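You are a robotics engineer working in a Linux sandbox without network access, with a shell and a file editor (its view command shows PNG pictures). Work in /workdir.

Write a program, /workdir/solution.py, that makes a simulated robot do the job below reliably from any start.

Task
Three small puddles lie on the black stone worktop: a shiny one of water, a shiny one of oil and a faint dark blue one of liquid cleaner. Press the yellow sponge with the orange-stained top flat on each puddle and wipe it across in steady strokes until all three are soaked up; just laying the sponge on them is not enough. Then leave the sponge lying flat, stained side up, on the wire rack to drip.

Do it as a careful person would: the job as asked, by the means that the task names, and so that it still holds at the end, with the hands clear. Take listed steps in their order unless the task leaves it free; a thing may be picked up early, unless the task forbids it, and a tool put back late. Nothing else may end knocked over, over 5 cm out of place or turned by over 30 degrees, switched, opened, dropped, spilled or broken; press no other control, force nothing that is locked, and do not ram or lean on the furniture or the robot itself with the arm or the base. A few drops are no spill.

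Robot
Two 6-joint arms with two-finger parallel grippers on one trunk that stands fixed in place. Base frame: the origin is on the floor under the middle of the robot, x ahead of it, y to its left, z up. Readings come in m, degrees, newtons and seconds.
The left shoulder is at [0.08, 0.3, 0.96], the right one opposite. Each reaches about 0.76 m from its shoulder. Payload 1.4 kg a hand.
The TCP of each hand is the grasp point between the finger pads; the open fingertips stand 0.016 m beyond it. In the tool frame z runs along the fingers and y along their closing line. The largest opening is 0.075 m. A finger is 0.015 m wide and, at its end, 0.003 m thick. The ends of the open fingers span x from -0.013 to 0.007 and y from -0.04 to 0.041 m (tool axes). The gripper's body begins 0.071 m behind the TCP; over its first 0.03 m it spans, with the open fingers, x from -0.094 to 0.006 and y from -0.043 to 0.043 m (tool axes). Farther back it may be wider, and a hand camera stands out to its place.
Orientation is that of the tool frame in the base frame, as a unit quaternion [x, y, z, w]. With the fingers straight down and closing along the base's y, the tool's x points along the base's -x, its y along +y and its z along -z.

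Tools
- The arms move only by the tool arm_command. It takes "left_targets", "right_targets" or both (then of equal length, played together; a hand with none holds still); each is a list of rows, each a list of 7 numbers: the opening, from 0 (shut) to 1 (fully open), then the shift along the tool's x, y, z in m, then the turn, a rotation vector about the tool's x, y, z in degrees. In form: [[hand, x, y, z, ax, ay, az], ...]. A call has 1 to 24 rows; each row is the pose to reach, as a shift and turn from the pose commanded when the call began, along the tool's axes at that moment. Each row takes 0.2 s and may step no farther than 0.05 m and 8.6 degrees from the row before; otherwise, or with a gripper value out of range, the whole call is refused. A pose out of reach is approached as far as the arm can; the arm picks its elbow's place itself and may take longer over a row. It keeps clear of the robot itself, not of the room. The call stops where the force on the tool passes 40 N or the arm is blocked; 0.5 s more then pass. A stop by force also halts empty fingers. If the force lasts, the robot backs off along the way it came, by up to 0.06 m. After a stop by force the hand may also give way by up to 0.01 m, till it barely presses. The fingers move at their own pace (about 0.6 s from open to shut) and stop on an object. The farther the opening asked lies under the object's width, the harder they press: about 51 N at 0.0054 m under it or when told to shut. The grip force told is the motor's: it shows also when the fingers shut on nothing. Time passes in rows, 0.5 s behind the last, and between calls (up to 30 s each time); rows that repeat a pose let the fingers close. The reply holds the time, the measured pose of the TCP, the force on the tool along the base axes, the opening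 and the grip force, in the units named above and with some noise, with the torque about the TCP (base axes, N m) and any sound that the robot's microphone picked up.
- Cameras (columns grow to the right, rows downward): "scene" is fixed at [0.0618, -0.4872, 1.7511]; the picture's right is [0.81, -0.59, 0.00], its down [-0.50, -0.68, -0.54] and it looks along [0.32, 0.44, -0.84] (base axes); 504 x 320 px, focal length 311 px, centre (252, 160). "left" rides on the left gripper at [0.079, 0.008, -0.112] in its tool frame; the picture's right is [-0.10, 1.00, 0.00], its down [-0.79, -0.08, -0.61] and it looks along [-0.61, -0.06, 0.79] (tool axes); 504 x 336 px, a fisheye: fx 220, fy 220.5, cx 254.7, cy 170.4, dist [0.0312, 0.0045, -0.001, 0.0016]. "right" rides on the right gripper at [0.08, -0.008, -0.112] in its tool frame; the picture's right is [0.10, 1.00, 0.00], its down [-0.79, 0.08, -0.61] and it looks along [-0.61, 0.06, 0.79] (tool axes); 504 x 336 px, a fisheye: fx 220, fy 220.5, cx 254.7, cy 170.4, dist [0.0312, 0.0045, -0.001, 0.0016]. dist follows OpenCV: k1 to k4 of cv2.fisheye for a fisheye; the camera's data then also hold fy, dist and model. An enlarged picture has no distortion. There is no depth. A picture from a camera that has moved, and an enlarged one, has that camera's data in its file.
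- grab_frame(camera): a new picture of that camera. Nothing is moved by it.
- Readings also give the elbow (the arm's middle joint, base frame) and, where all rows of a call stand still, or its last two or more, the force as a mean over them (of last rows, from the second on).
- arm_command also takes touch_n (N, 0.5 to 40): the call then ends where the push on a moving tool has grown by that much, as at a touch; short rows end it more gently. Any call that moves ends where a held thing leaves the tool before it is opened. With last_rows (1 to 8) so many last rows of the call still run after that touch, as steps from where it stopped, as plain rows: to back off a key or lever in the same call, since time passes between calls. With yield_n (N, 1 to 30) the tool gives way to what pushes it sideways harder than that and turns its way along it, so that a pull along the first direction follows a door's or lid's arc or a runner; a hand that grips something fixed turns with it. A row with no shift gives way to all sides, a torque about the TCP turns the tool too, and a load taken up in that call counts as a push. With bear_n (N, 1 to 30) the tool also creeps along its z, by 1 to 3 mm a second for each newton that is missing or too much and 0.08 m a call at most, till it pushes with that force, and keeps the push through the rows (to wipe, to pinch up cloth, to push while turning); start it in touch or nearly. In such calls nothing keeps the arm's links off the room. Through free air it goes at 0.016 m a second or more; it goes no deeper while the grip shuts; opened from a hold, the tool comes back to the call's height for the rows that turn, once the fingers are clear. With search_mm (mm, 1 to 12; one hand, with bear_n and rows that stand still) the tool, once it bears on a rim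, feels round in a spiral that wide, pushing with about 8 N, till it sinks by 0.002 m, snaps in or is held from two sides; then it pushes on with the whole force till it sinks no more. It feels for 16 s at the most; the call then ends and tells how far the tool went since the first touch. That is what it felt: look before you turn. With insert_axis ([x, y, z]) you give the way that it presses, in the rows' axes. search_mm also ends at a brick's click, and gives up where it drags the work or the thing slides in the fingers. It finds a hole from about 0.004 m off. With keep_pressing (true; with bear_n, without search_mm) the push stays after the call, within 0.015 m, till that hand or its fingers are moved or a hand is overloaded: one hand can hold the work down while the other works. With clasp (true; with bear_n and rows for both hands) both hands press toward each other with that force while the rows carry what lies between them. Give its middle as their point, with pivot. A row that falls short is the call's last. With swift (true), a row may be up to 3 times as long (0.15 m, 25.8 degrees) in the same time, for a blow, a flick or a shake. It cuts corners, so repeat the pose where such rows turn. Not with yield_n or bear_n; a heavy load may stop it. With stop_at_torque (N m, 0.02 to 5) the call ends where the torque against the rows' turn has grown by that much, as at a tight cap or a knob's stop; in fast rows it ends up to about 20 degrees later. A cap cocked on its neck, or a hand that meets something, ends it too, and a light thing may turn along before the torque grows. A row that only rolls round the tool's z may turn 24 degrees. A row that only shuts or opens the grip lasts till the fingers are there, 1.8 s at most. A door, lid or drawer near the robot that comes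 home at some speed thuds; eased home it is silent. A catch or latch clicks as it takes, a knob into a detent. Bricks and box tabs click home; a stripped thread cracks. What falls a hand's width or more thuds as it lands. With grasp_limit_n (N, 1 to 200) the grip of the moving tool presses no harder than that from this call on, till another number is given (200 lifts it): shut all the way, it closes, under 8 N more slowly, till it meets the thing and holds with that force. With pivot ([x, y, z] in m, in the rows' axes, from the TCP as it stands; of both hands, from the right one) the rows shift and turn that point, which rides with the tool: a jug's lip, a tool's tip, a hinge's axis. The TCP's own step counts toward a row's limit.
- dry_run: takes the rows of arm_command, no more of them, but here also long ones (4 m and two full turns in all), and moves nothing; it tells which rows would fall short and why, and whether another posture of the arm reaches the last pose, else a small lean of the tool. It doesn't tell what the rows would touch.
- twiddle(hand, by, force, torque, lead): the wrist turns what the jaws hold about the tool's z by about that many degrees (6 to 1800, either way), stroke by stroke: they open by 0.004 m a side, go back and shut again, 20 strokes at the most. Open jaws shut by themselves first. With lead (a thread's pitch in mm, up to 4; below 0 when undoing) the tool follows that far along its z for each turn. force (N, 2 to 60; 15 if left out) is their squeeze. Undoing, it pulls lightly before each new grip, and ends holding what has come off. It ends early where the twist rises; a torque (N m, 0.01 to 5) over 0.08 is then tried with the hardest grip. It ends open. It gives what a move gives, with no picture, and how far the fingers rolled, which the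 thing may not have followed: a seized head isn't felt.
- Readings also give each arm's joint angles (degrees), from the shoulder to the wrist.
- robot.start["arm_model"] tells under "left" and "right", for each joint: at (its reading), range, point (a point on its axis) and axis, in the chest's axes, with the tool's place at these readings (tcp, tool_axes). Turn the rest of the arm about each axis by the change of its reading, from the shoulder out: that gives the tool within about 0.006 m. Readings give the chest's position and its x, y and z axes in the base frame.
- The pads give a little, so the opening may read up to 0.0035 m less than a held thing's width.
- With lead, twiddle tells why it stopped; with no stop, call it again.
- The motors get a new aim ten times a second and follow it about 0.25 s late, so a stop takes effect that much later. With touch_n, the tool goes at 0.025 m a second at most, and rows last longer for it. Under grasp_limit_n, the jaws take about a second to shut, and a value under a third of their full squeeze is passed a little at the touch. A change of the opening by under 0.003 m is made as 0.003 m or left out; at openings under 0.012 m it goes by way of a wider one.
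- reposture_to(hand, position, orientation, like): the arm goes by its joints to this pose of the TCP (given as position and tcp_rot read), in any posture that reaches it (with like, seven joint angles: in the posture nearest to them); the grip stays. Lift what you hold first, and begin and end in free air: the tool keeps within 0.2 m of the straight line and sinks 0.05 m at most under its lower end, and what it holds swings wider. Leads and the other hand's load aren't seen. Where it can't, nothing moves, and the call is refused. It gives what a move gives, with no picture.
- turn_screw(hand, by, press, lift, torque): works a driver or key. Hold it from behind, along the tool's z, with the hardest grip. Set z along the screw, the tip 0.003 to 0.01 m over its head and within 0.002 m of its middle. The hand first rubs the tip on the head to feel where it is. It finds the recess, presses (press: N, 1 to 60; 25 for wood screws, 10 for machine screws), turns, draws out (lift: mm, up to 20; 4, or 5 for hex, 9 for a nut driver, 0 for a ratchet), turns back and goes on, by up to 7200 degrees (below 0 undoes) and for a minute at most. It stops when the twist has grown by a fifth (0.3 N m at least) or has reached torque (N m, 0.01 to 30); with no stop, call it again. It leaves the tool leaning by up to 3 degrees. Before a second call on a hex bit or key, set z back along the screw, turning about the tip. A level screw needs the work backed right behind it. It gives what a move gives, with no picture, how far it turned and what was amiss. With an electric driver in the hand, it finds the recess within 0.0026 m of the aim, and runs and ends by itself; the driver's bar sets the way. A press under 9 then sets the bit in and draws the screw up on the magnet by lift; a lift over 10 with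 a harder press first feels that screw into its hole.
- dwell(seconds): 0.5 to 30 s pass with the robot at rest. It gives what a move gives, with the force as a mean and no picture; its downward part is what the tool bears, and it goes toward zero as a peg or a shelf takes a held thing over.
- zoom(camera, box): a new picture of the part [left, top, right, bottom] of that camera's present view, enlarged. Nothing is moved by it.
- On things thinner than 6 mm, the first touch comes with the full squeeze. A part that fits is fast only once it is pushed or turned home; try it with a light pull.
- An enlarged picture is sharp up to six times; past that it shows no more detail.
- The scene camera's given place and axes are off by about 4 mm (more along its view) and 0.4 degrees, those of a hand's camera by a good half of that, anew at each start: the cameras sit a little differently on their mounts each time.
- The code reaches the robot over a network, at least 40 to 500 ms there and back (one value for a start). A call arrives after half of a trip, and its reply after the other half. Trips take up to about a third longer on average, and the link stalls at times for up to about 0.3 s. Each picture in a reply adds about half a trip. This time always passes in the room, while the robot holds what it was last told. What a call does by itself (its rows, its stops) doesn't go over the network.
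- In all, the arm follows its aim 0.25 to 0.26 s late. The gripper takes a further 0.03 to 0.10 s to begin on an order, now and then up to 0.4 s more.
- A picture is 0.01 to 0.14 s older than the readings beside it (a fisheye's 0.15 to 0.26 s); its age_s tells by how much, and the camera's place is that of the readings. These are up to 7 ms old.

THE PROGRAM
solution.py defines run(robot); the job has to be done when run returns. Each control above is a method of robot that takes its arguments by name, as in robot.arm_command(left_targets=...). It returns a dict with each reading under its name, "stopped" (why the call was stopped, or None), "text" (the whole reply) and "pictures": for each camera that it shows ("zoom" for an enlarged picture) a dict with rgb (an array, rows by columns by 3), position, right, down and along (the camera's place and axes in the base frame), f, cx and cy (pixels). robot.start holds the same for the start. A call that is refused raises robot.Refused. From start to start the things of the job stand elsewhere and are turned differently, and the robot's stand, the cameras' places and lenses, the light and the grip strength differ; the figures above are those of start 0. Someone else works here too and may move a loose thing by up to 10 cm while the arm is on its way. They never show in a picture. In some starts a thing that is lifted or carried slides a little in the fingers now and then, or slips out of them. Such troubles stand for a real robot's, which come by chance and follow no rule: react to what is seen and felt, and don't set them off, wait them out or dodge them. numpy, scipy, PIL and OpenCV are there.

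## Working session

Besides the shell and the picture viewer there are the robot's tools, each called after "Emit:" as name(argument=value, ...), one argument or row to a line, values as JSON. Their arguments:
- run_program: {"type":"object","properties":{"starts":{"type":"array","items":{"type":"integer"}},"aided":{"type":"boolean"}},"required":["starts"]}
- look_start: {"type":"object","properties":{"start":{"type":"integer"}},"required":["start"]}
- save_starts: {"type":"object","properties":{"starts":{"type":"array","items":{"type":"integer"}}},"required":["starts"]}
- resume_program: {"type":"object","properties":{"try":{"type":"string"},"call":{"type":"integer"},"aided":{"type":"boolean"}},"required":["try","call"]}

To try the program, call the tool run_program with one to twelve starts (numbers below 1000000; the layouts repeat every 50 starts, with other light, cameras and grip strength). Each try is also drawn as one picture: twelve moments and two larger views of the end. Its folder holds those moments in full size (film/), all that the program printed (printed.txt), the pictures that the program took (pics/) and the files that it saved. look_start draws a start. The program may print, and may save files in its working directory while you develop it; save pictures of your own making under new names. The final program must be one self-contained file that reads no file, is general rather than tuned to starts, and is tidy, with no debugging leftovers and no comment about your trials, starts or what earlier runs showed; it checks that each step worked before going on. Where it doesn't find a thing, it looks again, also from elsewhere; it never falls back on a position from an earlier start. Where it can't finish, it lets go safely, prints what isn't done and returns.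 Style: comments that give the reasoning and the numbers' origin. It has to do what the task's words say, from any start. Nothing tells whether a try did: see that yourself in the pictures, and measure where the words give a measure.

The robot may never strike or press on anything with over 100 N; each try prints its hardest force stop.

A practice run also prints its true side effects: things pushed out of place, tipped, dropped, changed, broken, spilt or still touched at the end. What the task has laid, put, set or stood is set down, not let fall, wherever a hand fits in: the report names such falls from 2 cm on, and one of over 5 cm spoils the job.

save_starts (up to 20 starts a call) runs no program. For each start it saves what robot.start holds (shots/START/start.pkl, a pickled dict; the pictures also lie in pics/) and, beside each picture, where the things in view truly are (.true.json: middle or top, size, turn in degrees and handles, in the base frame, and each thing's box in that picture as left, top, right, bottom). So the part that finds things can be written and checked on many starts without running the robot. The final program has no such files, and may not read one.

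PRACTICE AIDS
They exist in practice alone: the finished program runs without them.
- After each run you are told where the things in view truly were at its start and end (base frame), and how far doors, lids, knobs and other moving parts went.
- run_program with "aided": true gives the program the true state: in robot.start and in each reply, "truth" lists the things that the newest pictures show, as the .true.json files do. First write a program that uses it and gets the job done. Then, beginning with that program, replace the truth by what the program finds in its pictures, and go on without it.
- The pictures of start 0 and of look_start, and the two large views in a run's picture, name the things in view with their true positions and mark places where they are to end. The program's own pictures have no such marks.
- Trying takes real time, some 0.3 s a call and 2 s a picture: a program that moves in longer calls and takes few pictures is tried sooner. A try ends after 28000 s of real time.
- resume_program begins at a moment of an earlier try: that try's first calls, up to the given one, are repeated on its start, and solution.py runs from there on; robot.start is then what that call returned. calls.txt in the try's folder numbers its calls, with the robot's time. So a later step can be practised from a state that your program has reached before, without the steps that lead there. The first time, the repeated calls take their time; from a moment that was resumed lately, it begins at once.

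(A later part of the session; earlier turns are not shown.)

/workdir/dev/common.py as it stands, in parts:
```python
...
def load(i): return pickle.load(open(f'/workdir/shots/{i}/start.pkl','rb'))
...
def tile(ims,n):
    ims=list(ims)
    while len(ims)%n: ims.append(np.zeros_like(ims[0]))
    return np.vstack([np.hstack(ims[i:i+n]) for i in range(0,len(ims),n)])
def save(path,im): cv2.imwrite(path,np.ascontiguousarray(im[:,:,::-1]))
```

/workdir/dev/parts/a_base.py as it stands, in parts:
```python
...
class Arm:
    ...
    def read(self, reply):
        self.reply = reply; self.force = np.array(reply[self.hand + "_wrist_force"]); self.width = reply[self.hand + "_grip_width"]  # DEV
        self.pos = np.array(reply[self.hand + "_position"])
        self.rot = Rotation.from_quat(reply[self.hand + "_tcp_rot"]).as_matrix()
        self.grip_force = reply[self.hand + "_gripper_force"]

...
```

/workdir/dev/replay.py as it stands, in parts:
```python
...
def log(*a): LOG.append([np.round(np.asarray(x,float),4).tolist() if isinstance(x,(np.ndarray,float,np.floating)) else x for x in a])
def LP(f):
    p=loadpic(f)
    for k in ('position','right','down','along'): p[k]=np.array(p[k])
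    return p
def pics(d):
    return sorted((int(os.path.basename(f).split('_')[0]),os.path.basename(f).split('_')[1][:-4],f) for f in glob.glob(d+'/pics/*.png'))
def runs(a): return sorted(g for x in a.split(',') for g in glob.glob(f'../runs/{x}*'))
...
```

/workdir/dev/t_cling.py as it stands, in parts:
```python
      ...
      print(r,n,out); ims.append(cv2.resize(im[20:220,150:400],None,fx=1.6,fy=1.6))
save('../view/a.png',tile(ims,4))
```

Emit:
run_program(
  starts=[400,401,403,406,407,412,417,419,428,438,445,448],
  aided=true,
)

```text
start 400: the program ran to its end; ended at 550 s after 408 calls; force stops 0; side effects: none; picture: runs/049_start400/film.png
truly, at the start (base frame, m): sponge middle [0.587, -0.041, 0.917]; drying rack top [0.593, 0.171, 0.918], turned 179.0 degrees; drying rack middle [0.593, 0.171, 0.909], turned 179.0 degrees
truly, at the end (base frame, m): sponge middle [0.513, 0.139, 0.935]; drying rack top [0.594, 0.172, 0.918], turned 179.0 degrees
truly, parts that move: top left island unit drawer slides from 0 (shut) to 475 (open) mm: 0 at the start, 0 to 0 on the way, 0 at the end; second left island unit drawer slides from 0 (shut) to 475 (open) mm: 0 at the start, 0 to 0 on the way, 0 at the end; third left island unit drawer slides from 0 (shut) to 475 (open) mm: 0 at the start, 0 to 0 on the way, 0 at the end; middle island unit drawer slides from 0 (shut) to 475 (open) mm: 0 at the start, 0 to 0 on the way, 0 at the end

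start 401: the program ran to its end; ended at 501 s after 438 calls; force stops 0; side effects: none; picture: runs/049_start401/film.png
truly, at the start (base frame, m): sponge middle [0.577, 0.0, 0.917]; drying rack top [0.6, 0.21, 0.918], turned 0.0 degrees; drying rack middle [0.6, 0.21, 0.909], turned 0.0 degrees; middle island unit drawer middle [0.567, -0.6, 0.768], slid to 0.0 (shut 0.0, open 0.475)
truly, at the end (base frame, m): sponge middle [0.507, 0.244, 0.935]; drying rack top [0.6, 0.21, 0.918], turned 0.0 degrees
truly, parts that move: middle island unit drawer slides from 0 (shut) to 475 (open) mm: 0 at the start, 0 to 0 on the way, 0 at the end; top left island unit drawer slides from 0 (shut) to 475 (open) mm: 0 at the start, 0 to 0 on the way, 0 at the end; second left island unit drawer slides from 0 (shut) to 475 (open) mm: 0 at the start, 0 to 0 on the way, 0 at the end; third left island unit drawer slides from 0 (shut) to 475 (open) mm: 0 at the start, 0 to 0 on the way, 0 at the end

start 403: the program ran to its end; ended at 151 s after 147 calls; force stops 0; side effects: sponge tipped; picture: runs/049_start403/film.png
truly, at the start (base frame, m): sponge middle [0.646, -0.085, 0.917]; drying rack top [0.65, 0.11, 0.918], turned 0.0 degrees; drying rack middle [0.65, 0.11, 0.909], turned 0.0 degrees; top left island unit drawer middle [0.617, -0.09, 0.769], slid to 0.0 (shut 0.0, open 0.475)
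truly, at the end (base frame, m): sponge middle [0.625, -0.07, 0.933]; drying rack top [0.65, 0.11, 0.918], turned 0.0 degrees
truly, parts that move: top left island unit drawer slides from 0 (shut) to 475 (open) mm: 0 at the start, 0 to 0 on the way, 0 at the end; second left island unit drawer slides from 0 (shut) to 475 (open) mm: 0 at the start, 0 to 0 on the way, 0 at the end; third left island unit drawer slides from 0 (shut) to 475 (open) mm: 0 at the start, 0 to 0 on the way, 0 at the end
Not done: wiping up the puddles (no sponge is to be seen lying stained side up).
Not done: laying the sponge on the rack (no sponge is to be seen lying stained side up).

start 406: the program ran to its end; ended at 490 s after 400 calls; force stops 0; side effects: none; picture: runs/049_start406/film.png
truly, at the start (base frame, m): sponge middle [0.563, -0.037, 0.917]; drying rack top [0.599, 0.177, 0.918], turned 5.0 degrees; drying rack middle [0.599, 0.177, 0.909], turned 5.0 degrees
truly, at the end (base frame, m): sponge middle [0.514, 0.145, 0.935]; drying rack top [0.599, 0.177, 0.918], turned 5.0 degrees
truly, parts that move: top left island unit drawer slides from 0 (shut) to 475 (open) mm: 0 at the start, 0 to 0 on the way, 0 at the end; second left island unit drawer slides from 0 (shut) to 475 (open) mm: 0 at the start, 0 to 0 on the way, 0 at the end; third left island unit drawer slides from 0 (shut) to 475 (open) mm: 0 at the start, 0 to 0 on the way, 0 at the end; middle island unit drawer slides from 0 (shut) to 475 (open) mm: 0 at the start, 0 to 0 on the way, 0 at the end

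start 407: the program ran to its end; ended at 393 s after 361 calls; force stops 0; side effects: none; picture: runs/049_start407/film.png
truly, at the start (base frame, m): sponge middle [0.599, -0.092, 0.917]; drying rack top [0.6, 0.11, 0.918], turned 0.0 degrees; drying rack middle [0.6, 0.11, 0.909], turned 0.0 degrees
truly, at the end (base frame, m): sponge middle [0.505, 0.072, 0.935]; drying rack top [0.6, 0.11, 0.918], turned 0.0 degrees
truly, parts that move: top left island unit drawer slides from 0 (shut) to 475 (open) mm: 0 at the start, 0 to 0 on the way, 0 at the end; second left island unit drawer slides from 0 (shut) to 475 (open) mm: 0 at the start, 0 to 0 on the way, 0 at the end; third left island unit drawer slides from 0 (shut) to 475 (open) mm: 0 at the start, 0 to 0 on the way, 0 at the end; middle island unit drawer slides from 0 (shut) to 475 (open) mm: 0 at the start, 0 to 0 on the way, 0 at the end

start 412: the program ran to its end; ended at 566 s after 414 calls; force stops 0; side effects: none; picture: runs/049_start412/film.png
truly, at the start (base frame, m): sponge middle [0.568, -0.035, 0.917]; drying rack top [0.6, 0.16, 0.918], turned 0.0 degrees; drying rack middle [0.6, 0.16, 0.909], turned 0.0 degrees
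truly, at the end (base frame, m): sponge middle [0.528, 0.115, 0.935]; drying rack top [0.597, 0.158, 0.918], turned 0.0 degrees
truly, parts that move: top left island unit drawer slides from 0 (shut) to 475 (open) mm: 0 at the start, 0 to 0 on the way, 0 at the end; second left island unit drawer slides from 0 (shut) to 475 (open) mm: 0 at the start, 0 to 0 on the way, 0 at the end; third left island unit drawer slides from 0 (shut) to 475 (open) mm: 0 at the start, 0 to 0 on the way, 0 at the end; middle island unit drawer slides from 0 (shut) to 475 (open) mm: 0 at the start, 0 to 0 on the way, 0 at the end

start 417: the program ran to its end; ended at 531 s after 465 calls; force stops 0; side effects: none; picture: runs/049_start417/film.png
truly, at the start (base frame, m): sponge middle [0.594, 0.06, 0.917]; drying rack top [0.59, 0.264, 0.918], turned 0.0 degrees; drying rack middle [0.59, 0.264, 0.909], turned 0.0 degrees; middle island unit drawer middle [0.567, -0.55, 0.768], slid to 0.0 (shut 0.0, open 0.475); top left island unit drawer middle [0.567, 0.06, 0.769], slid to 0.0 (shut 0.0, open 0.475)
truly, at the end (base frame, m): sponge middle [0.5, 0.294, 0.935]; drying rack top [0.59, 0.264, 0.918], turned 0.0 degrees
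truly, parts that move: middle island unit drawer slides from 0 (shut) to 475 (open) mm: 0 at the start, 0 to 0 on the way, 0 at the end; top left island unit drawer slides from 0 (shut) to 475 (open) mm: 0 at the start, 0 to 0 on the way, 0 at the end; second left island unit drawer slides from 0 (shut) to 475 (open) mm: 0 at the start, 0 to 0 on the way, 0 at the end; third left island unit drawer slides from 0 (shut) to 475 (open) mm: 0 at the start, 0 to 0 on the way, 0 at the end

start 419: the program ran to its end; ended at 506 s after 456 calls; force stops 0; side effects: none; picture: runs/049_start419/film.png
truly, at the start (base frame, m): sponge middle [0.651, -0.032, 0.917]; drying rack top [0.65, 0.16, 0.918], turned 0.0 degrees; drying rack middle [0.65, 0.16, 0.909], turned 0.0 degrees; top left island unit drawer middle [0.617, -0.04, 0.769], slid to 0.0 (shut 0.0, open 0.475)
truly, at the end (base frame, m): sponge middle [0.555, 0.189, 0.935]; drying rack top [0.65, 0.16, 0.918], turned 0.0 degrees
truly, parts that move: top left island unit drawer slides from 0 (shut) to 475 (open) mm: 0 at the start, 0 to 0 on the way, 0 at the end; second left island unit drawer slides from 0 (shut) to 475 (open) mm: 0 at the start, 0 to 0 on the way, 0 at the end; third left island unit drawer slides from 0 (shut) to 475 (open) mm: 0 at the start, 0 to 0 on the way, 0 at the end; middle island unit drawer slides from 0 (shut) to 475 (open) mm: 0 at the start, 0 to 0 on the way, 0 at the end

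start 428: the program ran to its end; ended at 479 s after 426 calls; force stops 0; side effects: none; picture: runs/049_start428/film.png
truly, at the start (base frame, m): sponge middle [0.55, -0.038, 0.917]; drying rack top [0.6, 0.16, 0.918], turned 0.0 degrees; drying rack middle [0.6, 0.16, 0.909], turned 0.0 degrees
truly, at the end (base frame, m): sponge middle [0.51, 0.124, 0.935]; drying rack top [0.6, 0.16, 0.918], turned 0.0 degrees
truly, parts that move: top left island unit drawer slides from 0 (shut) to 475 (open) mm: 0 at the start, 0 to 0 on the way, 0 at the end; second left island unit drawer slides from 0 (shut) to 475 (open) mm: 0 at the start, 0 to 0 on the way, 0 at the end; third left island unit drawer slides from 0 (shut) to 475 (open) mm: 0 at the start, 0 to 0 on the way, 0 at the end; middle island unit drawer slides from 0 (shut) to 475 (open) mm: 0 at the start, 0 to 0 on the way, 0 at the end

start 438: the program ran to its end; ended at 544 s after 466 calls; force stops 0; side effects: none; picture: runs/049_start438/film.png
truly, at the start (base frame, m): sponge middle [0.554, 0.017, 0.917]; drying rack top [0.6, 0.229, 0.918], turned 176.0 degrees; drying rack middle [0.6, 0.229, 0.909], turned 176.0 degrees; middle island unit drawer middle [0.567, -0.6, 0.768], slid to 0.0 (shut 0.0, open 0.475)
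truly, at the end (base frame, m): sponge middle [0.513, 0.266, 0.935]; drying rack top [0.6, 0.229, 0.918], turned 176.0 degrees
truly, parts that move: middle island unit drawer slides from 0 (shut) to 475 (open) mm: 0 at the start, 0 to 0 on the way, 0 at the end; top left island unit drawer slides from 0 (shut) to 475 (open) mm: 0 at the start, 0 to 0 on the way, 0 at the end; second left island unit drawer slides from 0 (shut) to 475 (open) mm: 0 at the start, 0 to 0 on the way, 0 at the end; third left island unit drawer slides from 0 (shut) to 475 (open) mm: 0 at the start, 0 to 0 on the way, 0 at the end

start 445: the program ran to its end; ended at 492 s after 460 calls; force stops 0; side effects: none; picture: runs/049_start445/film.png
truly, at the start (base frame, m): sponge middle [0.636, 0.029, 0.917]; drying rack top [0.65, 0.21, 0.918], turned 0.0 degrees; drying rack middle [0.65, 0.21, 0.909], turned 0.0 degrees; top left island unit drawer middle [0.617, 0.01, 0.769], slid to 0.0 (shut 0.0, open 0.475); middle island unit drawer middle [0.617, -0.6, 0.768], slid to 0.0 (shut 0.0, open 0.475)
truly, at the end (base frame, m): sponge middle [0.561, 0.249, 0.935]; drying rack top [0.65, 0.21, 0.918], turned 0.0 degrees
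truly, parts that move: top left island unit drawer slides from 0 (shut) to 475 (open) mm: 0 at the start, 0 to 0 on the way, 0 at the end; middle island unit drawer slides from 0 (shut) to 475 (open) mm: 0 at the start, 0 to 0 on the way, 0 at the end; second left island unit drawer slides from 0 (shut) to 475 (open) mm: 0 at the start, 0 to 0 on the way, 0 at the end; third left island unit drawer slides from 0 (shut) to 475 (open) mm: 0 at the start, 0 to 0 on the way, 0 at the end

start 448: the program ran to its end; ended at 506 s after 461 calls; force stops 0; side effects: none; picture: runs/049_start448/film.png
truly, at the start (base frame, m): sponge middle [0.614, 0.016, 0.917]; drying rack top [0.65, 0.21, 0.918], turned 0.0 degrees; drying rack middle [0.65, 0.21, 0.909], turned 0.0 degrees; top left island unit drawer middle [0.617, 0.01, 0.769], slid to 0.0 (shut 0.0, open 0.475); middle island unit drawer middle [0.617, -0.6, 0.768], slid to 0.0 (shut 0.0, open 0.475)
truly, at the end (base frame, m): sponge middle [0.562, 0.242, 0.935]; drying rack top [0.65, 0.21, 0.918], turned 0.0 degrees
truly, parts that move: top left island unit drawer slides from 0 (shut) to 475 (open) mm: 0 at the start, 0 to 0 on the way, 0 at the end; middle island unit drawer slides from 0 (shut) to 475 (open) mm: 0 at the start, 0 to 0 on the way, 0 at the end; second left island unit drawer slides from 0 (shut) to 475 (open) mm: 0 at the start, 0 to 0 on the way, 0 at the end; third left island unit drawer slides from 0 (shut) to 475 (open) mm: 0 at the start, 0 to 0 on the way, 0 at the end
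```

```bash
cd /workdir/dev; f=../runs/049_start403/log.txt; n=$(grep -n 'take right' $f | head -1 | cut -d: -f1); sed -n "$n,\$p" $f | cut -c1-190 | head -70; echo; grep -h cling ../runs/049*/log.txt | sed 's/.*, //; s/]//' | sort -n | head -20 | tr '\n' ' '; grep -c CLINGS ../runs/049*/log.txt | tr '\n' ' '
```

```text
take right [42, 44, 46] None
tow right [0.6542, -0.0909, 0.917] -1.7873 48 0 [-0.02, -0.02, 0.0] 0
  r t=31.0 p=[0.318, -0.191, 1.04] off=[0, 0, 0] rot=[0, 0, 0] tilt=12 hd=23 F=[-3.6, -2.1, -3.5] w=0.075 gf=0.0
  r t=33.4 p=[0.556, -0.092, 0.987] off=[-3, -4, 1] rot=[0, 0, 0] tilt=48 hd=-2 F=[-4.6, -3.2, -1.6] w=0.075 gf=0.0
hand fit [-0.0104, 0.0114, 0.004] [-3.7292, 0.5123, 4.09] [np.float64(0.92), np.float64(0.95)] -0.003 [-0.0089, 0.0093, 0.0057]
  r t=36.1 p=[0.55, -0.079, 0.952] off=[1, -1, 7] rot=[1, 0, 0] tilt=49 hd=2 F=[0.2, -1.0, 1.5] w=0.075 gf=0.0
  end [-0.0014, 0.0022, -0.0002] [-0.0871, 0.0004, 0.0217] [0.08, 0.028, 0.056]
  r t=37.9 p=[0.554, -0.079, 0.938] off=[-4, -1, 0] rot=[0, 0, 0] tilt=48 hd=2 F=[-4.7, -1.6, -0.6] w=0.075 gf=0.0
  end [0.0014, 0.001, -0.0008] [-0.086, 0.0019, 0.0079] [0.095, 0.028, 0.065]
  r t=39.9 p=[0.576, -0.078, 0.948] off=[-2, 1, 3] rot=[0, -1, 0] tilt=49 hd=2 F=[-4.3, -3.0, -0.6] w=0.075 gf=0.1
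  end [0.0002, -0.0022, -0.0003] [-0.0629, 0.0046, 0.0178] [0.097, 0.032, 0.061]
  r t=41.5 p=[0.578, -0.082, 0.948] off=[0, 2, 3] rot=[0, 0, 0] tilt=49 hd=2 F=[-0.3, 0.4, -0.4] w=0.075 gf=0.0
  end [0.0008, -0.0024, -0.0007] [-0.0619, 0.0011, 0.018] [0.099, 0.034, 0.06]
  r t=43.3 p=[0.595, -0.084, 0.946] off=[-1, 0, 4] rot=[0, -1, 0] tilt=49 hd=2 F=[-5.8, -2.3, -0.5] w=0.075 gf=0.2
  end [0.0002, -0.003, -0.0011] [-0.0443, -0.0015, 0.0166] [0.097, 0.04, 0.067]
  r t=45.2 p=[0.617, -0.08, 0.946] off=[-1, 2, 5] rot=[0, -1, 0] tilt=49 hd=2 F=[-6.2, -3.4, -0.6] w=0.075 gf=0.0
  end [0.0007, -0.0046, -0.0012] [-0.0227, 0.0034, 0.0167] [0.116, 0.049, 0.067]
  r t=47.2 p=[0.64, -0.083, 0.945] off=[-1, 1, 6] rot=[0, -1, 0] tilt=49 hd=2 F=[-7.5, -3.3, -1.2] w=0.075 gf=0.0
  end [0.0003, -0.0055, -0.0016] [0.0004, 0.0003, 0.0161] [0.127, 0.063, 0.07]
  r t=48.8 p=[0.641, -0.083, 0.94] off=[0, 3, 10] rot=[0, -1, 0] tilt=49 hd=2 F=[0.2, 0.4, 1.0] w=0.075 gf=0.0
  end [0.0007, -0.0054, -0.002] [0.0012, 0.0009, 0.0119] [0.141, 0.059, 0.072]
  r t=50.4 p=[0.64, -0.086, 0.928] off=[-1, 2, 7] rot=[0, 0, 0] tilt=49 hd=2 F=[-0.9, 1.0, 1.6] w=0.075 gf=0.1
  end [0.0003, -0.0043, -0.0022] [0.0011, -0.0021, -0.0008] [0.165, 0.056, 0.076]
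entered
  r t=52.0 p=[0.643, -0.085, 0.929] off=[1, 2, 8] rot=[0, -1, 0] tilt=49 hd=2 F=[0.1, 0.0, 1.4] w=0.047 gf=5.4
towing 0.047 5.4
  r t=52.8 p=[0.641, -0.086, 0.936] off=[0, 1, 3] rot=[0, 0, 0] tilt=48 hd=2 F=[-9.2, -5.0, -2.7] w=0.047 gf=5.9
  r t=54.1 p=[0.625, -0.101, 0.931] off=[2, 4, -2] rot=[0, 0, 0] tilt=48 hd=2 F=[11.8, 5.6, 1.6] w=0.047 gf=5.3
  r t=55.5 p=[0.624, -0.101, 0.93] off=[1, 4, -3] rot=[0, 0, 0] tilt=48 hd=2 F=[3.2, 1.7, -0.2] w=0.075 gf=0.0
  r t=58.9 p=[0.622, -0.105, 1.009] off=[-1, 0, 6] rot=[0, -1, 0] tilt=49 hd=2 F=[-7.0, -2.7, -2.3] w=0.075 gf=0.1
  cling -1 [0.4465, 2.6712]
CLINGS -1
  r t=61.1 p=[0.626, -0.102, 0.938] off=[3, 8, 4] rot=[1, -1, 0] tilt=49 hd=2 F=[6.7, 3.7, 2.7] w=0.075 gf=0.1
  r t=64.5 p=[0.622, -0.107, 1.007] off=[-1, 3, 4] rot=[1, -1, 0] tilt=49 hd=2 F=[-7.9, -3.2, -2.1] w=0.075 gf=0.1
  cling -1 [0.3107, 2.8518]
CLINGS -1
  r t=66.7 p=[0.627, -0.107, 0.941] off=[4, 8, 7] rot=[1, -2, 0] tilt=50 hd=2 F=[7.3, 4.5, 3.4] w=0.075 gf=0.0
  r t=70.1 p=[0.622, -0.113, 1.009] off=[-1, 2, 5] rot=[1, -1, 0] tilt=49 hd=2 F=[1.6, 1.6, 1.6] w=0.075 gf=0.0
  cling -1 [0.446, 2.6454]
  r t=75.9 p=[0.156, -0.562, 1.038] off=[0, 2, -2] rot=[0, 0, 0] tilt=12 hd=-70 F=[-1.5, 5.2, -4.8] w=0.075 gf=0.0
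survey ([0.625, -0.07, 0.933], -9.3, 0.965)
rack [0.6616, 0.1041, 0.918] -0.3397 0.5487
scene fit [0.7697, -0.3612, 0.917] 89.4642 0.5333 False
  r t=81.4 p=[0.335, -0.251, 1.039] off=[-1, 1, -1] rot=[0, 0, 0] tilt=12 hd=10 F=[-2.5, -1.0, -2.9] w=0.075 gf=0.0
  r t=83.0 p=[0.418, -0.237, 1.1] off=[-2, -1, -1] rot=[0, 0, 0] tilt=24 hd=15 F=[-4.7, -0.9, -3.9] w=0.075 gf=0.2
scene fit [0.7377, -0.3588, 0.917] -17.506 0.5667 False
scene fit [0.7018, -0.0856, 0.917] 24.6889 0.4833 False
scene fit [0.6892, -0.0686, 0.917] -6.9653 0.5667 False
  r t=87.0 p=[0.299, -0.157, 1.04] off=[-1, -1, 0] rot=[0, 0, 0] tilt=12 hd=31 F=[-2.7, -2.7, -2.5] w=0.075 gf=0.1
  r t=88.9 p=[0.405, -0.093, 1.1] off=[-2, -1, 0] rot=[0, 0, 0] tilt=28 hd=15 F=[-3.3, -4.5, -4.9] w=0.075 gf=0.1
aligned [-2.5956, -1.0968, 5.03]
scene fit [0.7502, -0.3712, 0.917] 78.1111 0.525 False
scene fit [0.6399, -0.0893, 0.917] 109.1975 0.475 False
scene fit [0.8444, -0.3245, 0.917] 106.4527 0.6083 False
  r t=96.6 p=[0.155, -0.562, 1.039] off=[-1, 1, -1] rot=[0, 0, 0] tilt=12 hd=-70 F=[-0.8, 1.5, -1.1] w=0.075 gf=0.0
  l t=99.8 p=[0.334, 0.25, 1.041] off=[-2, -1, 1] rot=[0, 0, 1] tilt=12 hd=-9 F=[-4.3, 2.7, -2.1] w=0.075 gf=0.1
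  l t=101.4 p=[0.418, 0.235, 1.1] off=[-2, -2, 0] rot=[0, 0, 0] tilt=24 hd=-15 F=[0.8, -0.4, 0.7] w=0.075 gf=0.0
aligned [-2.6623, -0.8787, 1.6438]
scene fit [0.7383, -0.3791, 0.917] 63.2539 0.5417 False
scene fit [0.6338, -0.0669, 0.9267] 32.1665 0.5 True
  l t=106.1 p=[0.299, 0.156, 1.04] off=[-1, 0, 0] rot=[0, 0, 0] tilt=12 hd=-31 F=[1.2, -1.5, 2.9] w=0.075 gf=0.0
  l t=107.9 p=[0.406, 0.092, 1.102] off=[-2, 1, 2] rot=[0, -1, 0] tilt=29 hd=-15 F=[-3.7, 2.4, -4.2] w=0.075 gf=0.0
aligned [-3.894, 0.1284, 1.3353]
scene fit [0.7169, -0.3776, 0.917] 46.9437 0.5917 False
scene fit [0.6817, -0.1079, 0.917] -26.6666 0.6417 False
scene fit [0.6289, -0.0578, 0.9279] 45.1918 0.55 True
  l t=115.7 p=[0.155, 0.562, 1.039] off=[0, -1, -1] rot=[0, 0, 0] tilt=12 hd=70 F=[1.3, 1.1, 2.3] w=0.075 gf=0.0
survey ([0.625, -0.07, 0.933], -9.3, 0.965)
rack [0.6616, 0.1041, 0.918] -0.3499 0.5485
scene fit [0.7682, -0.4215, 0.917] 94.6467 0.525 False

2.586 2.6093 2.6454 2.6712 2.8518 2.937 3.1936 3.4785 3.6713 3.705 3.7762 3.8069 3.8393 3.8407 3.8851 3.9054 3.9995 4.1897 4.3201 4.3893 ../runs/049_start400/log.txt:2 ../runs/049_start401/log.txt:4 ../runs/049_start403/log.txt:2 ../runs/049_start406/log.txt:2 ../runs/049_start407/log.txt:2 ../runs/049_start412/log.txt:3 ../runs/049_start417/log.txt:4 ../runs/049_start419/log.txt:5 ../runs/049_start428/log.txt:3 ../runs/049_start438/log.txt:6 ../runs/049_start445/log.txt:4 ../runs/049_start448/log.txt:4 
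```

View /workdir/runs/049_start403/film.png

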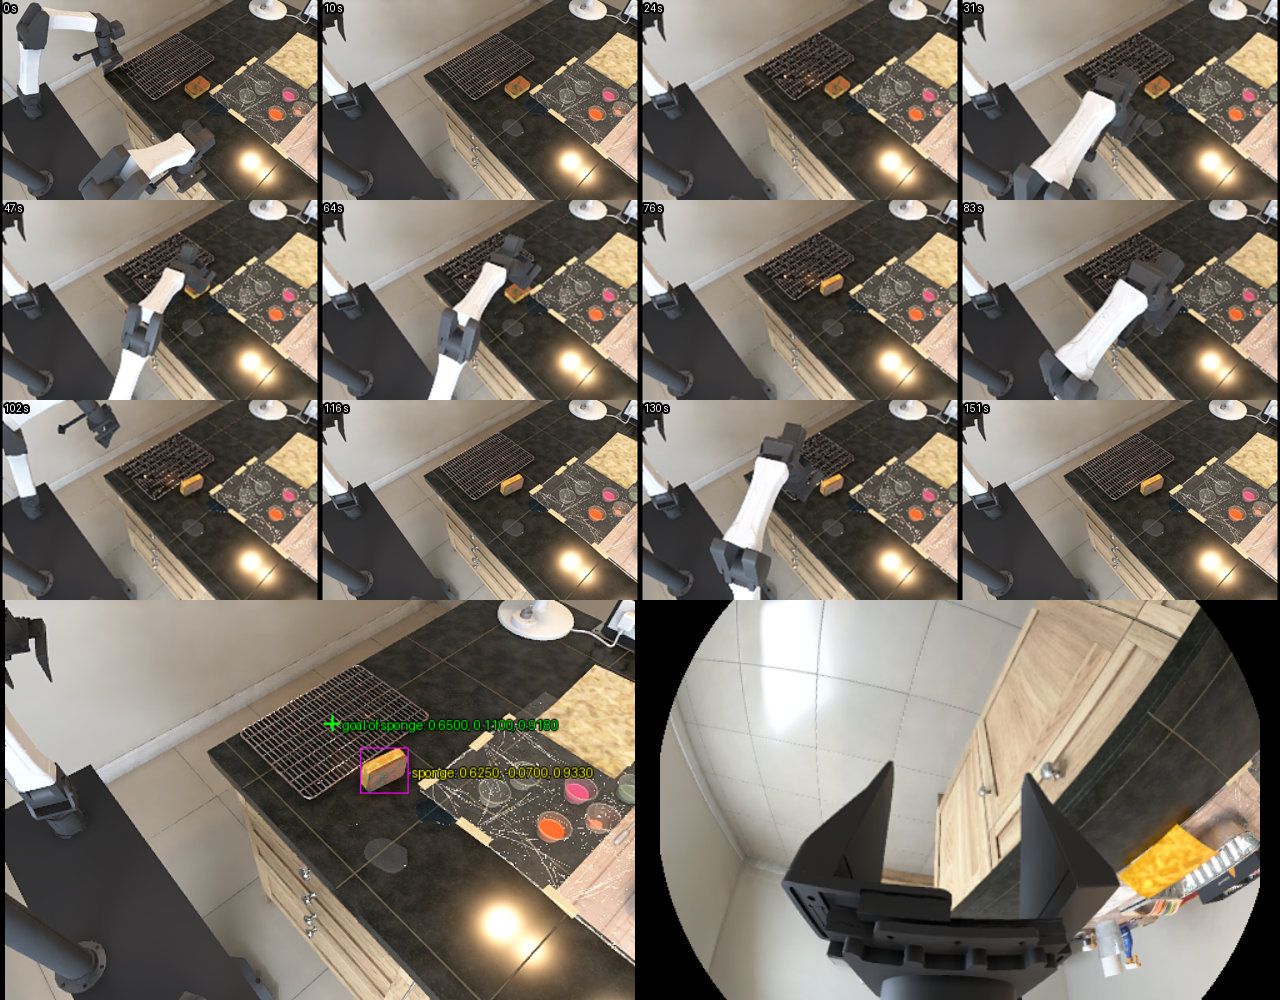

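```bash
cd /workdir/dev; cat > cl_set.py <<'E'
# collect the pictures taken by clinging_side: the hand frame following the k-th logged arm line
from replay import *
out=[]
for d in runs(sys.argv[1]):
    calls=[l.split() for l in open(d+'/calls.txt')]; L=open(d+'/log.txt').read().splitlines()
    P=[p for p in pics(d) if p[0]>0]; frames=[c for c in calls if c[3] in('grab_frame','zoom')]
    for i,l in enumerate(L):
        if l.startswith('  cling -1'):
            t=float(re.search(r't=(\S+)',L[i-1])[1]); hand={'r':'right','l':'left'}[L[i-1].split()[0]]
            out.append((d,t,hand,float(re.search(r' w=(\S+)',L[i-1])[1]),l))
    # match by the camera's place
    for j,o in enumerate(out):
        if o[0]==d and len(o)==5:
            line=[l for l in L if f' t={o[1]:.1f} ' in l][0]; pos=np.array(eval(re.search(r'p=(\[.*?\])',line)[1]))
            best=None
            for n,c,f in P:
                if c==o[2]:
                    js=json.load(open(f[:-4]+'.json')); 
                    if 'clock' in js: e=abs(js['clock']-o[1])
                    else: e=None
                    if best is None: print(js.keys()); best=1
            break
    break
E
python cl_set.py 049_start403; ls ../runs/049_start403/pics | head -60 | tr '\n' ' '; head -50 ../runs/049_start403/calls.txt | tr '\n' ';'
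```

```text
dict_keys(['position', 'right', 'down', 'along', 'f', 'cx', 'cy', 'fy', 'dist', 'model', 'age_s'])
000_left.json 000_left.png 000_right.json 000_right.png 000_scene.json 000_scene.png 007_scene.json 007_scene.png 008_zoom.json 008_zoom.png 009_zoom.json 009_zoom.png 010_zoom.json 010_zoom.png 011_zoom.json 011_zoom.png 012_zoom.json 012_zoom.png 013_zoom.json 013_zoom.png 014_scene.json 014_scene.png 015_zoom.json 015_zoom.png 016_zoom.json 016_zoom.png 020_right.json 020_right.png 021_zoom.json 021_zoom.png 022_zoom.json 022_zoom.png 025_scene.json 025_scene.png 026_zoom.json 026_zoom.png 027_zoom.json 027_zoom.png 028_zoom.json 028_zoom.png 029_zoom.json 029_zoom.png 030_zoom.json 030_zoom.png 031_zoom.json 031_zoom.png 032_scene.json 032_scene.png 033_zoom.json 033_zoom.png 034_zoom.json 034_zoom.png 038_right.json 038_right.png 039_zoom.json 039_zoom.png 042_right.json 042_right.png 044_right.json 044_right.png 1 1.6 s arm_command;2 5.2 s arm_command;3 6.8 s arm_command;4 10.2 s arm_command;5 10.3 s grab_frame;6 10.5 s zoom;7 10.6 s zoom;8 10.8 s zoom;9 10.9 s zoom;10 11.1 s zoom;11 11.3 s zoom;12 11.5 s grab_frame;13 12.1 s zoom;14 12.6 s zoom;15 16.9 s arm_command;16 18.6 s arm_command;17 18.7 s grab_frame;18 18.9 s zoom;19 19.0 s zoom;20 24.2 s arm_command;21 24.3 s grab_frame;22 24.5 s zoom;23 24.6 s zoom;24 24.8 s zoom;25 24.9 s zoom;26 25.2 s zoom;27 25.3 s zoom;28 25.5 s grab_frame;29 26.1 s zoom;30 26.6 s zoom;31 31.0 s arm_command;32 33.4 s arm_command;33 33.5 s grab_frame;34 33.7 s zoom;35 36.1 s arm_command;36 36.2 s grab_frame;37 37.9 s arm_command;38 38.0 s grab_frame;39 39.9 s arm_command;40 40.0 s grab_frame;41 41.5 s arm_command;42 41.6 s grab_frame;43 43.3 s arm_command;44 43.4 s grab_frame;45 45.2 s arm_command;46 45.3 s grab_frame;47 47.2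 s arm_command;48 47.4 s grab_frame;49 48.8 s arm_command;50 49.0 s grab_frame;
```

```bash
cd /workdir/dev; cat > cl_set.py <<'E'
# collect the pictures taken by clinging_side: the k-th picture belongs to the k-th grab_frame/zoom call
from replay import *
out=[]
for d in runs(sys.argv[1]):
    calls=[l.split() for l in open(d+'/calls.txt')]; L=open(d+'/log.txt').read().splitlines()
    P=[p for p in pics(d) if p[0]>0]; frames=[c for c in calls if c[3] in('grab_frame','zoom')]
    assert len(P)==len(frames),(len(P),len(frames))
    for i,l in enumerate(L):
        if l.startswith('  cling -1'):
            t=float(re.search(r't=(\S+)',L[i-1])[1]); k=next(k for k,c in enumerate(frames) if float(c[1])>=t-0.051)
            out.append((d[-3:],P[k][2],P[k][1],float(re.search(r' w=(\S+)',L[i-1])[1]),L[i-2].startswith('CLINGS') or L[i-3].startswith('CLINGS'),float(re.search(r'tilt=(\S+)',L[i-1])[1])))
pickle.dump(out,open('cling.pkl','wb')); print(len(out))
ims=[]
for o in out[:48]:
    im=np.ascontiguousarray(LP(o[1])['rgb'][10:190,165:375]); cv2.putText(im,o[0]+(' again' if o[4] else '')+f' t{o[5]:.0f}',(3,12),0,0.4,(0,255,255),1); ims.append(im)
save('../view/a.png',tile(ims,8))
E
python cl_set.py 049
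```

```text
78
```

View /workdir/view/a.png

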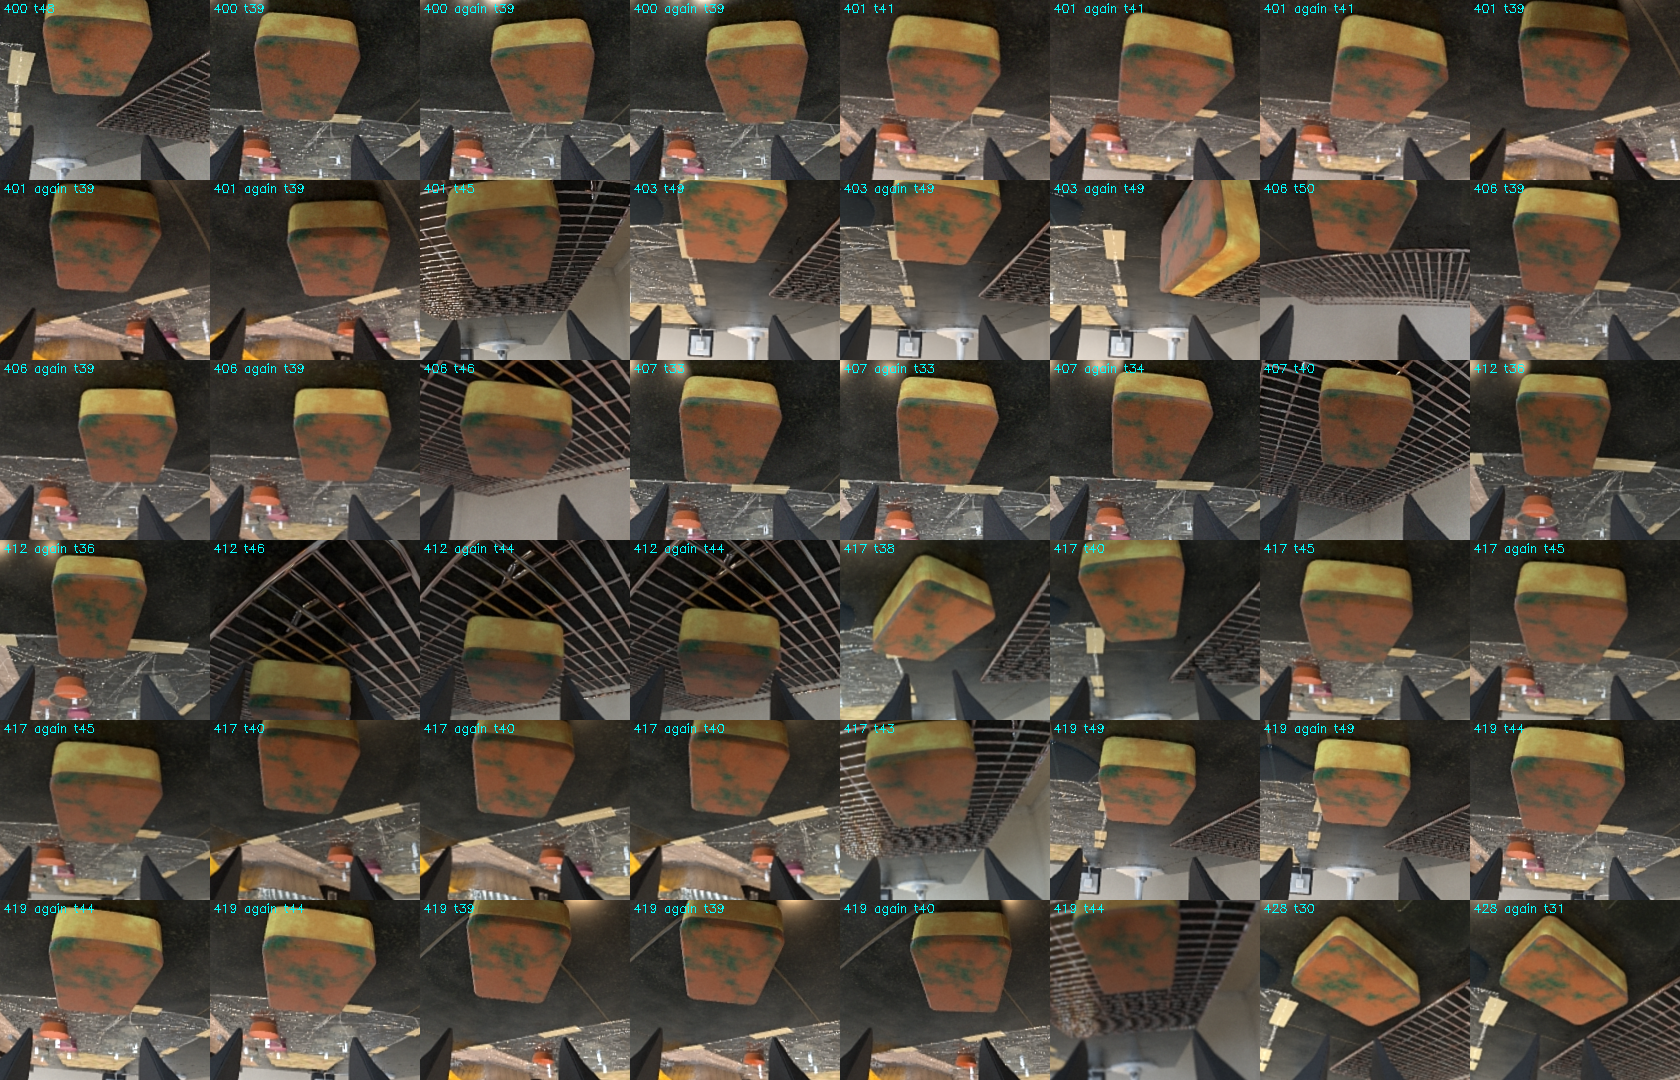

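```bash
cd /workdir/dev; f=../runs/049_start412/log.txt; n=$(grep -n 'set down' $f | tail -1 | cut -d: -f1); sed -n "$((n-12)),\$p" $f | cut -c1-220 | head -50; grep -E 'gripped|hand fit' $f | cut -c1-170; python - <<'E'
from replay import *
O=[o for o in pickle.load(open('cling.pkl','rb')) if o[0]=='412'][-3:]
d=runs('049_start412')[0]; P=[p for p in pics(d) if p[1]=='right']; k=[p[2] for p in P].index(O[0][1])
save('../view/a.png',tile([LP(p[2])['rgb'] for p in P[k-3:k+3]],3))
E
```

```text
  r t=518.3 p=[0.53, -0.071, 0.956] off=[1, -1, 1] rot=[0, 0, 0] tilt=46 hd=23 F=[-5.6, -2.7, -2.6] w=0.0348 gf=8.4
  r t=519.5 p=[0.53, -0.071, 0.976] off=[0, -1, -6] rot=[0, 1, 0] tilt=45 hd=23 F=[-3.1, -2.1, -2.7] w=0.0348 gf=8.0
  r t=520.5 p=[0.531, -0.07, 0.987] off=[2, -1, -3] rot=[0, 0, 0] tilt=46 hd=23 F=[2.4, 0.6, -1.0] w=0.0348 gf=8.9
slid [0.0014, 0.0001, -0.0053] [0.067, 0.067, 0.052]
  r t=522.3 p=[0.524, -0.024, 0.991] off=[0, -2, 2] rot=[0, 0, 0] tilt=46 hd=28 F=[-2.9, -1.5, -0.6] w=0.0348 gf=7.9
slid [0.0014, -0.0001, -0.0051] [0.071, 0.064, 0.05]
  r t=523.9 p=[0.525, -0.023, 0.988] off=[1, -1, 6] rot=[0, 0, 0] tilt=46 hd=28 F=[-0.8, -1.0, 0.4] w=0.0348 gf=8.6
  r t=525.3 p=[0.52, 0.026, 0.983] off=[2, 0, 1] rot=[0, 0, 0] tilt=46 hd=32 F=[-8.7, -6.3, -3.4] w=0.0348 gf=8.1
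slid [0.0025, -0.0002, -0.0057] [0.07, 0.062, 0.057]
  r t=527.2 p=[0.516, 0.074, 0.983] off=[2, -1, 2] rot=[0, 0, -1] tilt=46 hd=36 F=[-7.2, -7.5, -4.4] w=0.0348 gf=8.1
slid [0.0032, 0.0004, -0.006] [0.06, 0.057, 0.045]
  r t=529.1 p=[0.51, 0.121, 0.981] off=[2, -2, -1] rot=[0, 0, -1] tilt=46 hd=40 F=[-9.8, -10.9, -5.2] w=0.0348 gf=8.0
set down [0.5135, 0.1228, 0.935] 40
  r t=530.3 p=[0.513, 0.124, 0.968] off=[5, 1, 10] rot=[1, -1, -1] tilt=47 hd=40 F=[7.2, 6.2, 5.8] w=0.0352 gf=9.1
  r t=531.4 p=[0.516, 0.127, 0.965] off=[8, 4, 17] rot=[2, -2, -1] tilt=49 hd=40 F=[6.9, 5.9, 5.3] w=0.0352 gf=9.5
  r t=532.4 p=[0.518, 0.129, 0.963] off=[10, 5, 23] rot=[2, -2, 0] tilt=49 hd=40 F=[6.4, 5.5, 6.9] w=0.0352 gf=10.2
  r t=533.4 p=[0.518, 0.128, 0.963] off=[9, 5, 29] rot=[3, -3, -1] tilt=50 hd=40 F=[4.9, 4.4, 6.7] w=0.0352 gf=9.5
  r t=535.1 p=[0.518, 0.127, 0.958] off=[9, 4, 24] rot=[2, -2, -1] tilt=50 hd=40 F=[0.3, -0.1, 3.6] w=0.075 gf=0.1
  r t=538.9 p=[0.51, 0.12, 1.003] off=[2, -3, -1] rot=[0, 0, -1] tilt=46 hd=40 F=[-14.6, -14.1, -10.3] w=0.075 gf=0.2
  cling -1 [6.0744, 9.2589]
CLINGS -1
  r t=542.4 p=[0.511, 0.117, 0.928] off=[-1, -2, -6] rot=[-1, 1, -1] tilt=45 hd=40 F=[8.3, 8.5, 5.7] w=0.075 gf=0.0
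  r t=546.2 p=[0.507, 0.113, 0.993] off=[-4, -6, -11] rot=[-1, 2, -1] tilt=44 hd=40 F=[-9.2, -7.0, -3.3] w=0.075 gf=0.0
  cling -1 [13.3227, 20.345]
CLINGS -1
  r t=549.3 p=[0.515, 0.116, 0.931] off=[-1, 1, -3] rot=[0, 1, -1] tilt=45 hd=40 F=[7.3, 7.9, 6.3] w=0.075 gf=0.1
  r t=553.1 p=[0.51, 0.109, 0.992] off=[-5, -6, -12] rot=[-1, 2, -1] tilt=44 hd=40 F=[-7.5, -6.7, -3.4] w=0.075 gf=0.0
  cling -1 [19.1881, 22.7027]
  cling 1 [11.4791, 13.9911]
  r t=559.1 p=[0.247, -0.507, 1.049] off=[-3, -1, 9] rot=[-2, 2, 0] tilt=12 hd=-47 F=[0.7, 0.2, -0.4] w=0.075 gf=0.1
  r t=560.7 p=[0.152, -0.563, 1.055] off=[-4, 1, 15] rot=[-1, 2, 0] tilt=13 hd=-70 F=[2.5, -2.4, -0.1] w=0.075 gf=0.1
survey ([0.528, 0.115, 0.935], 41.4, 0.95)
rack [0.5997, 0.1505, 0.918] 0.1386 0.4414
scene fit [0.5298, 0.1083, 0.935] 40.7348 0.9667 False
  hue step 17.5663
scene fit [0.8387, -0.3393, 0.917] 159.8978 0.2167 False
inset 0.0331
hand fit [-0.0038, 0.0194, 0.0252] [3.736, -4.0115, -0.4843] [np.float64(1.0), np.float64(0.99)] -0.0001 [-0.0067, 0.0163, 0.017]
hand fit [-0.0038, 0.0193, 0.0249] [3.7553, -3.8519, -1.0628] [np.float64(0.99), np.float64(0.99)] 0.0004 [-0.007, 0.0169, 0.0171]
gripped 0.0352 9.7 [-0.0051, 0.0146, 0.0154]
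hand fit [0.0036, 0.0028, 0.0248] [2.2299, -4.0516, 0.7985] [np.float64(0.79), np.float64(0.87)] 0.0 [-0.0, -0.0006, 0.0181]
gripped 0.0352 9.1 [-0.001, 0.0036, 0.0154]
```

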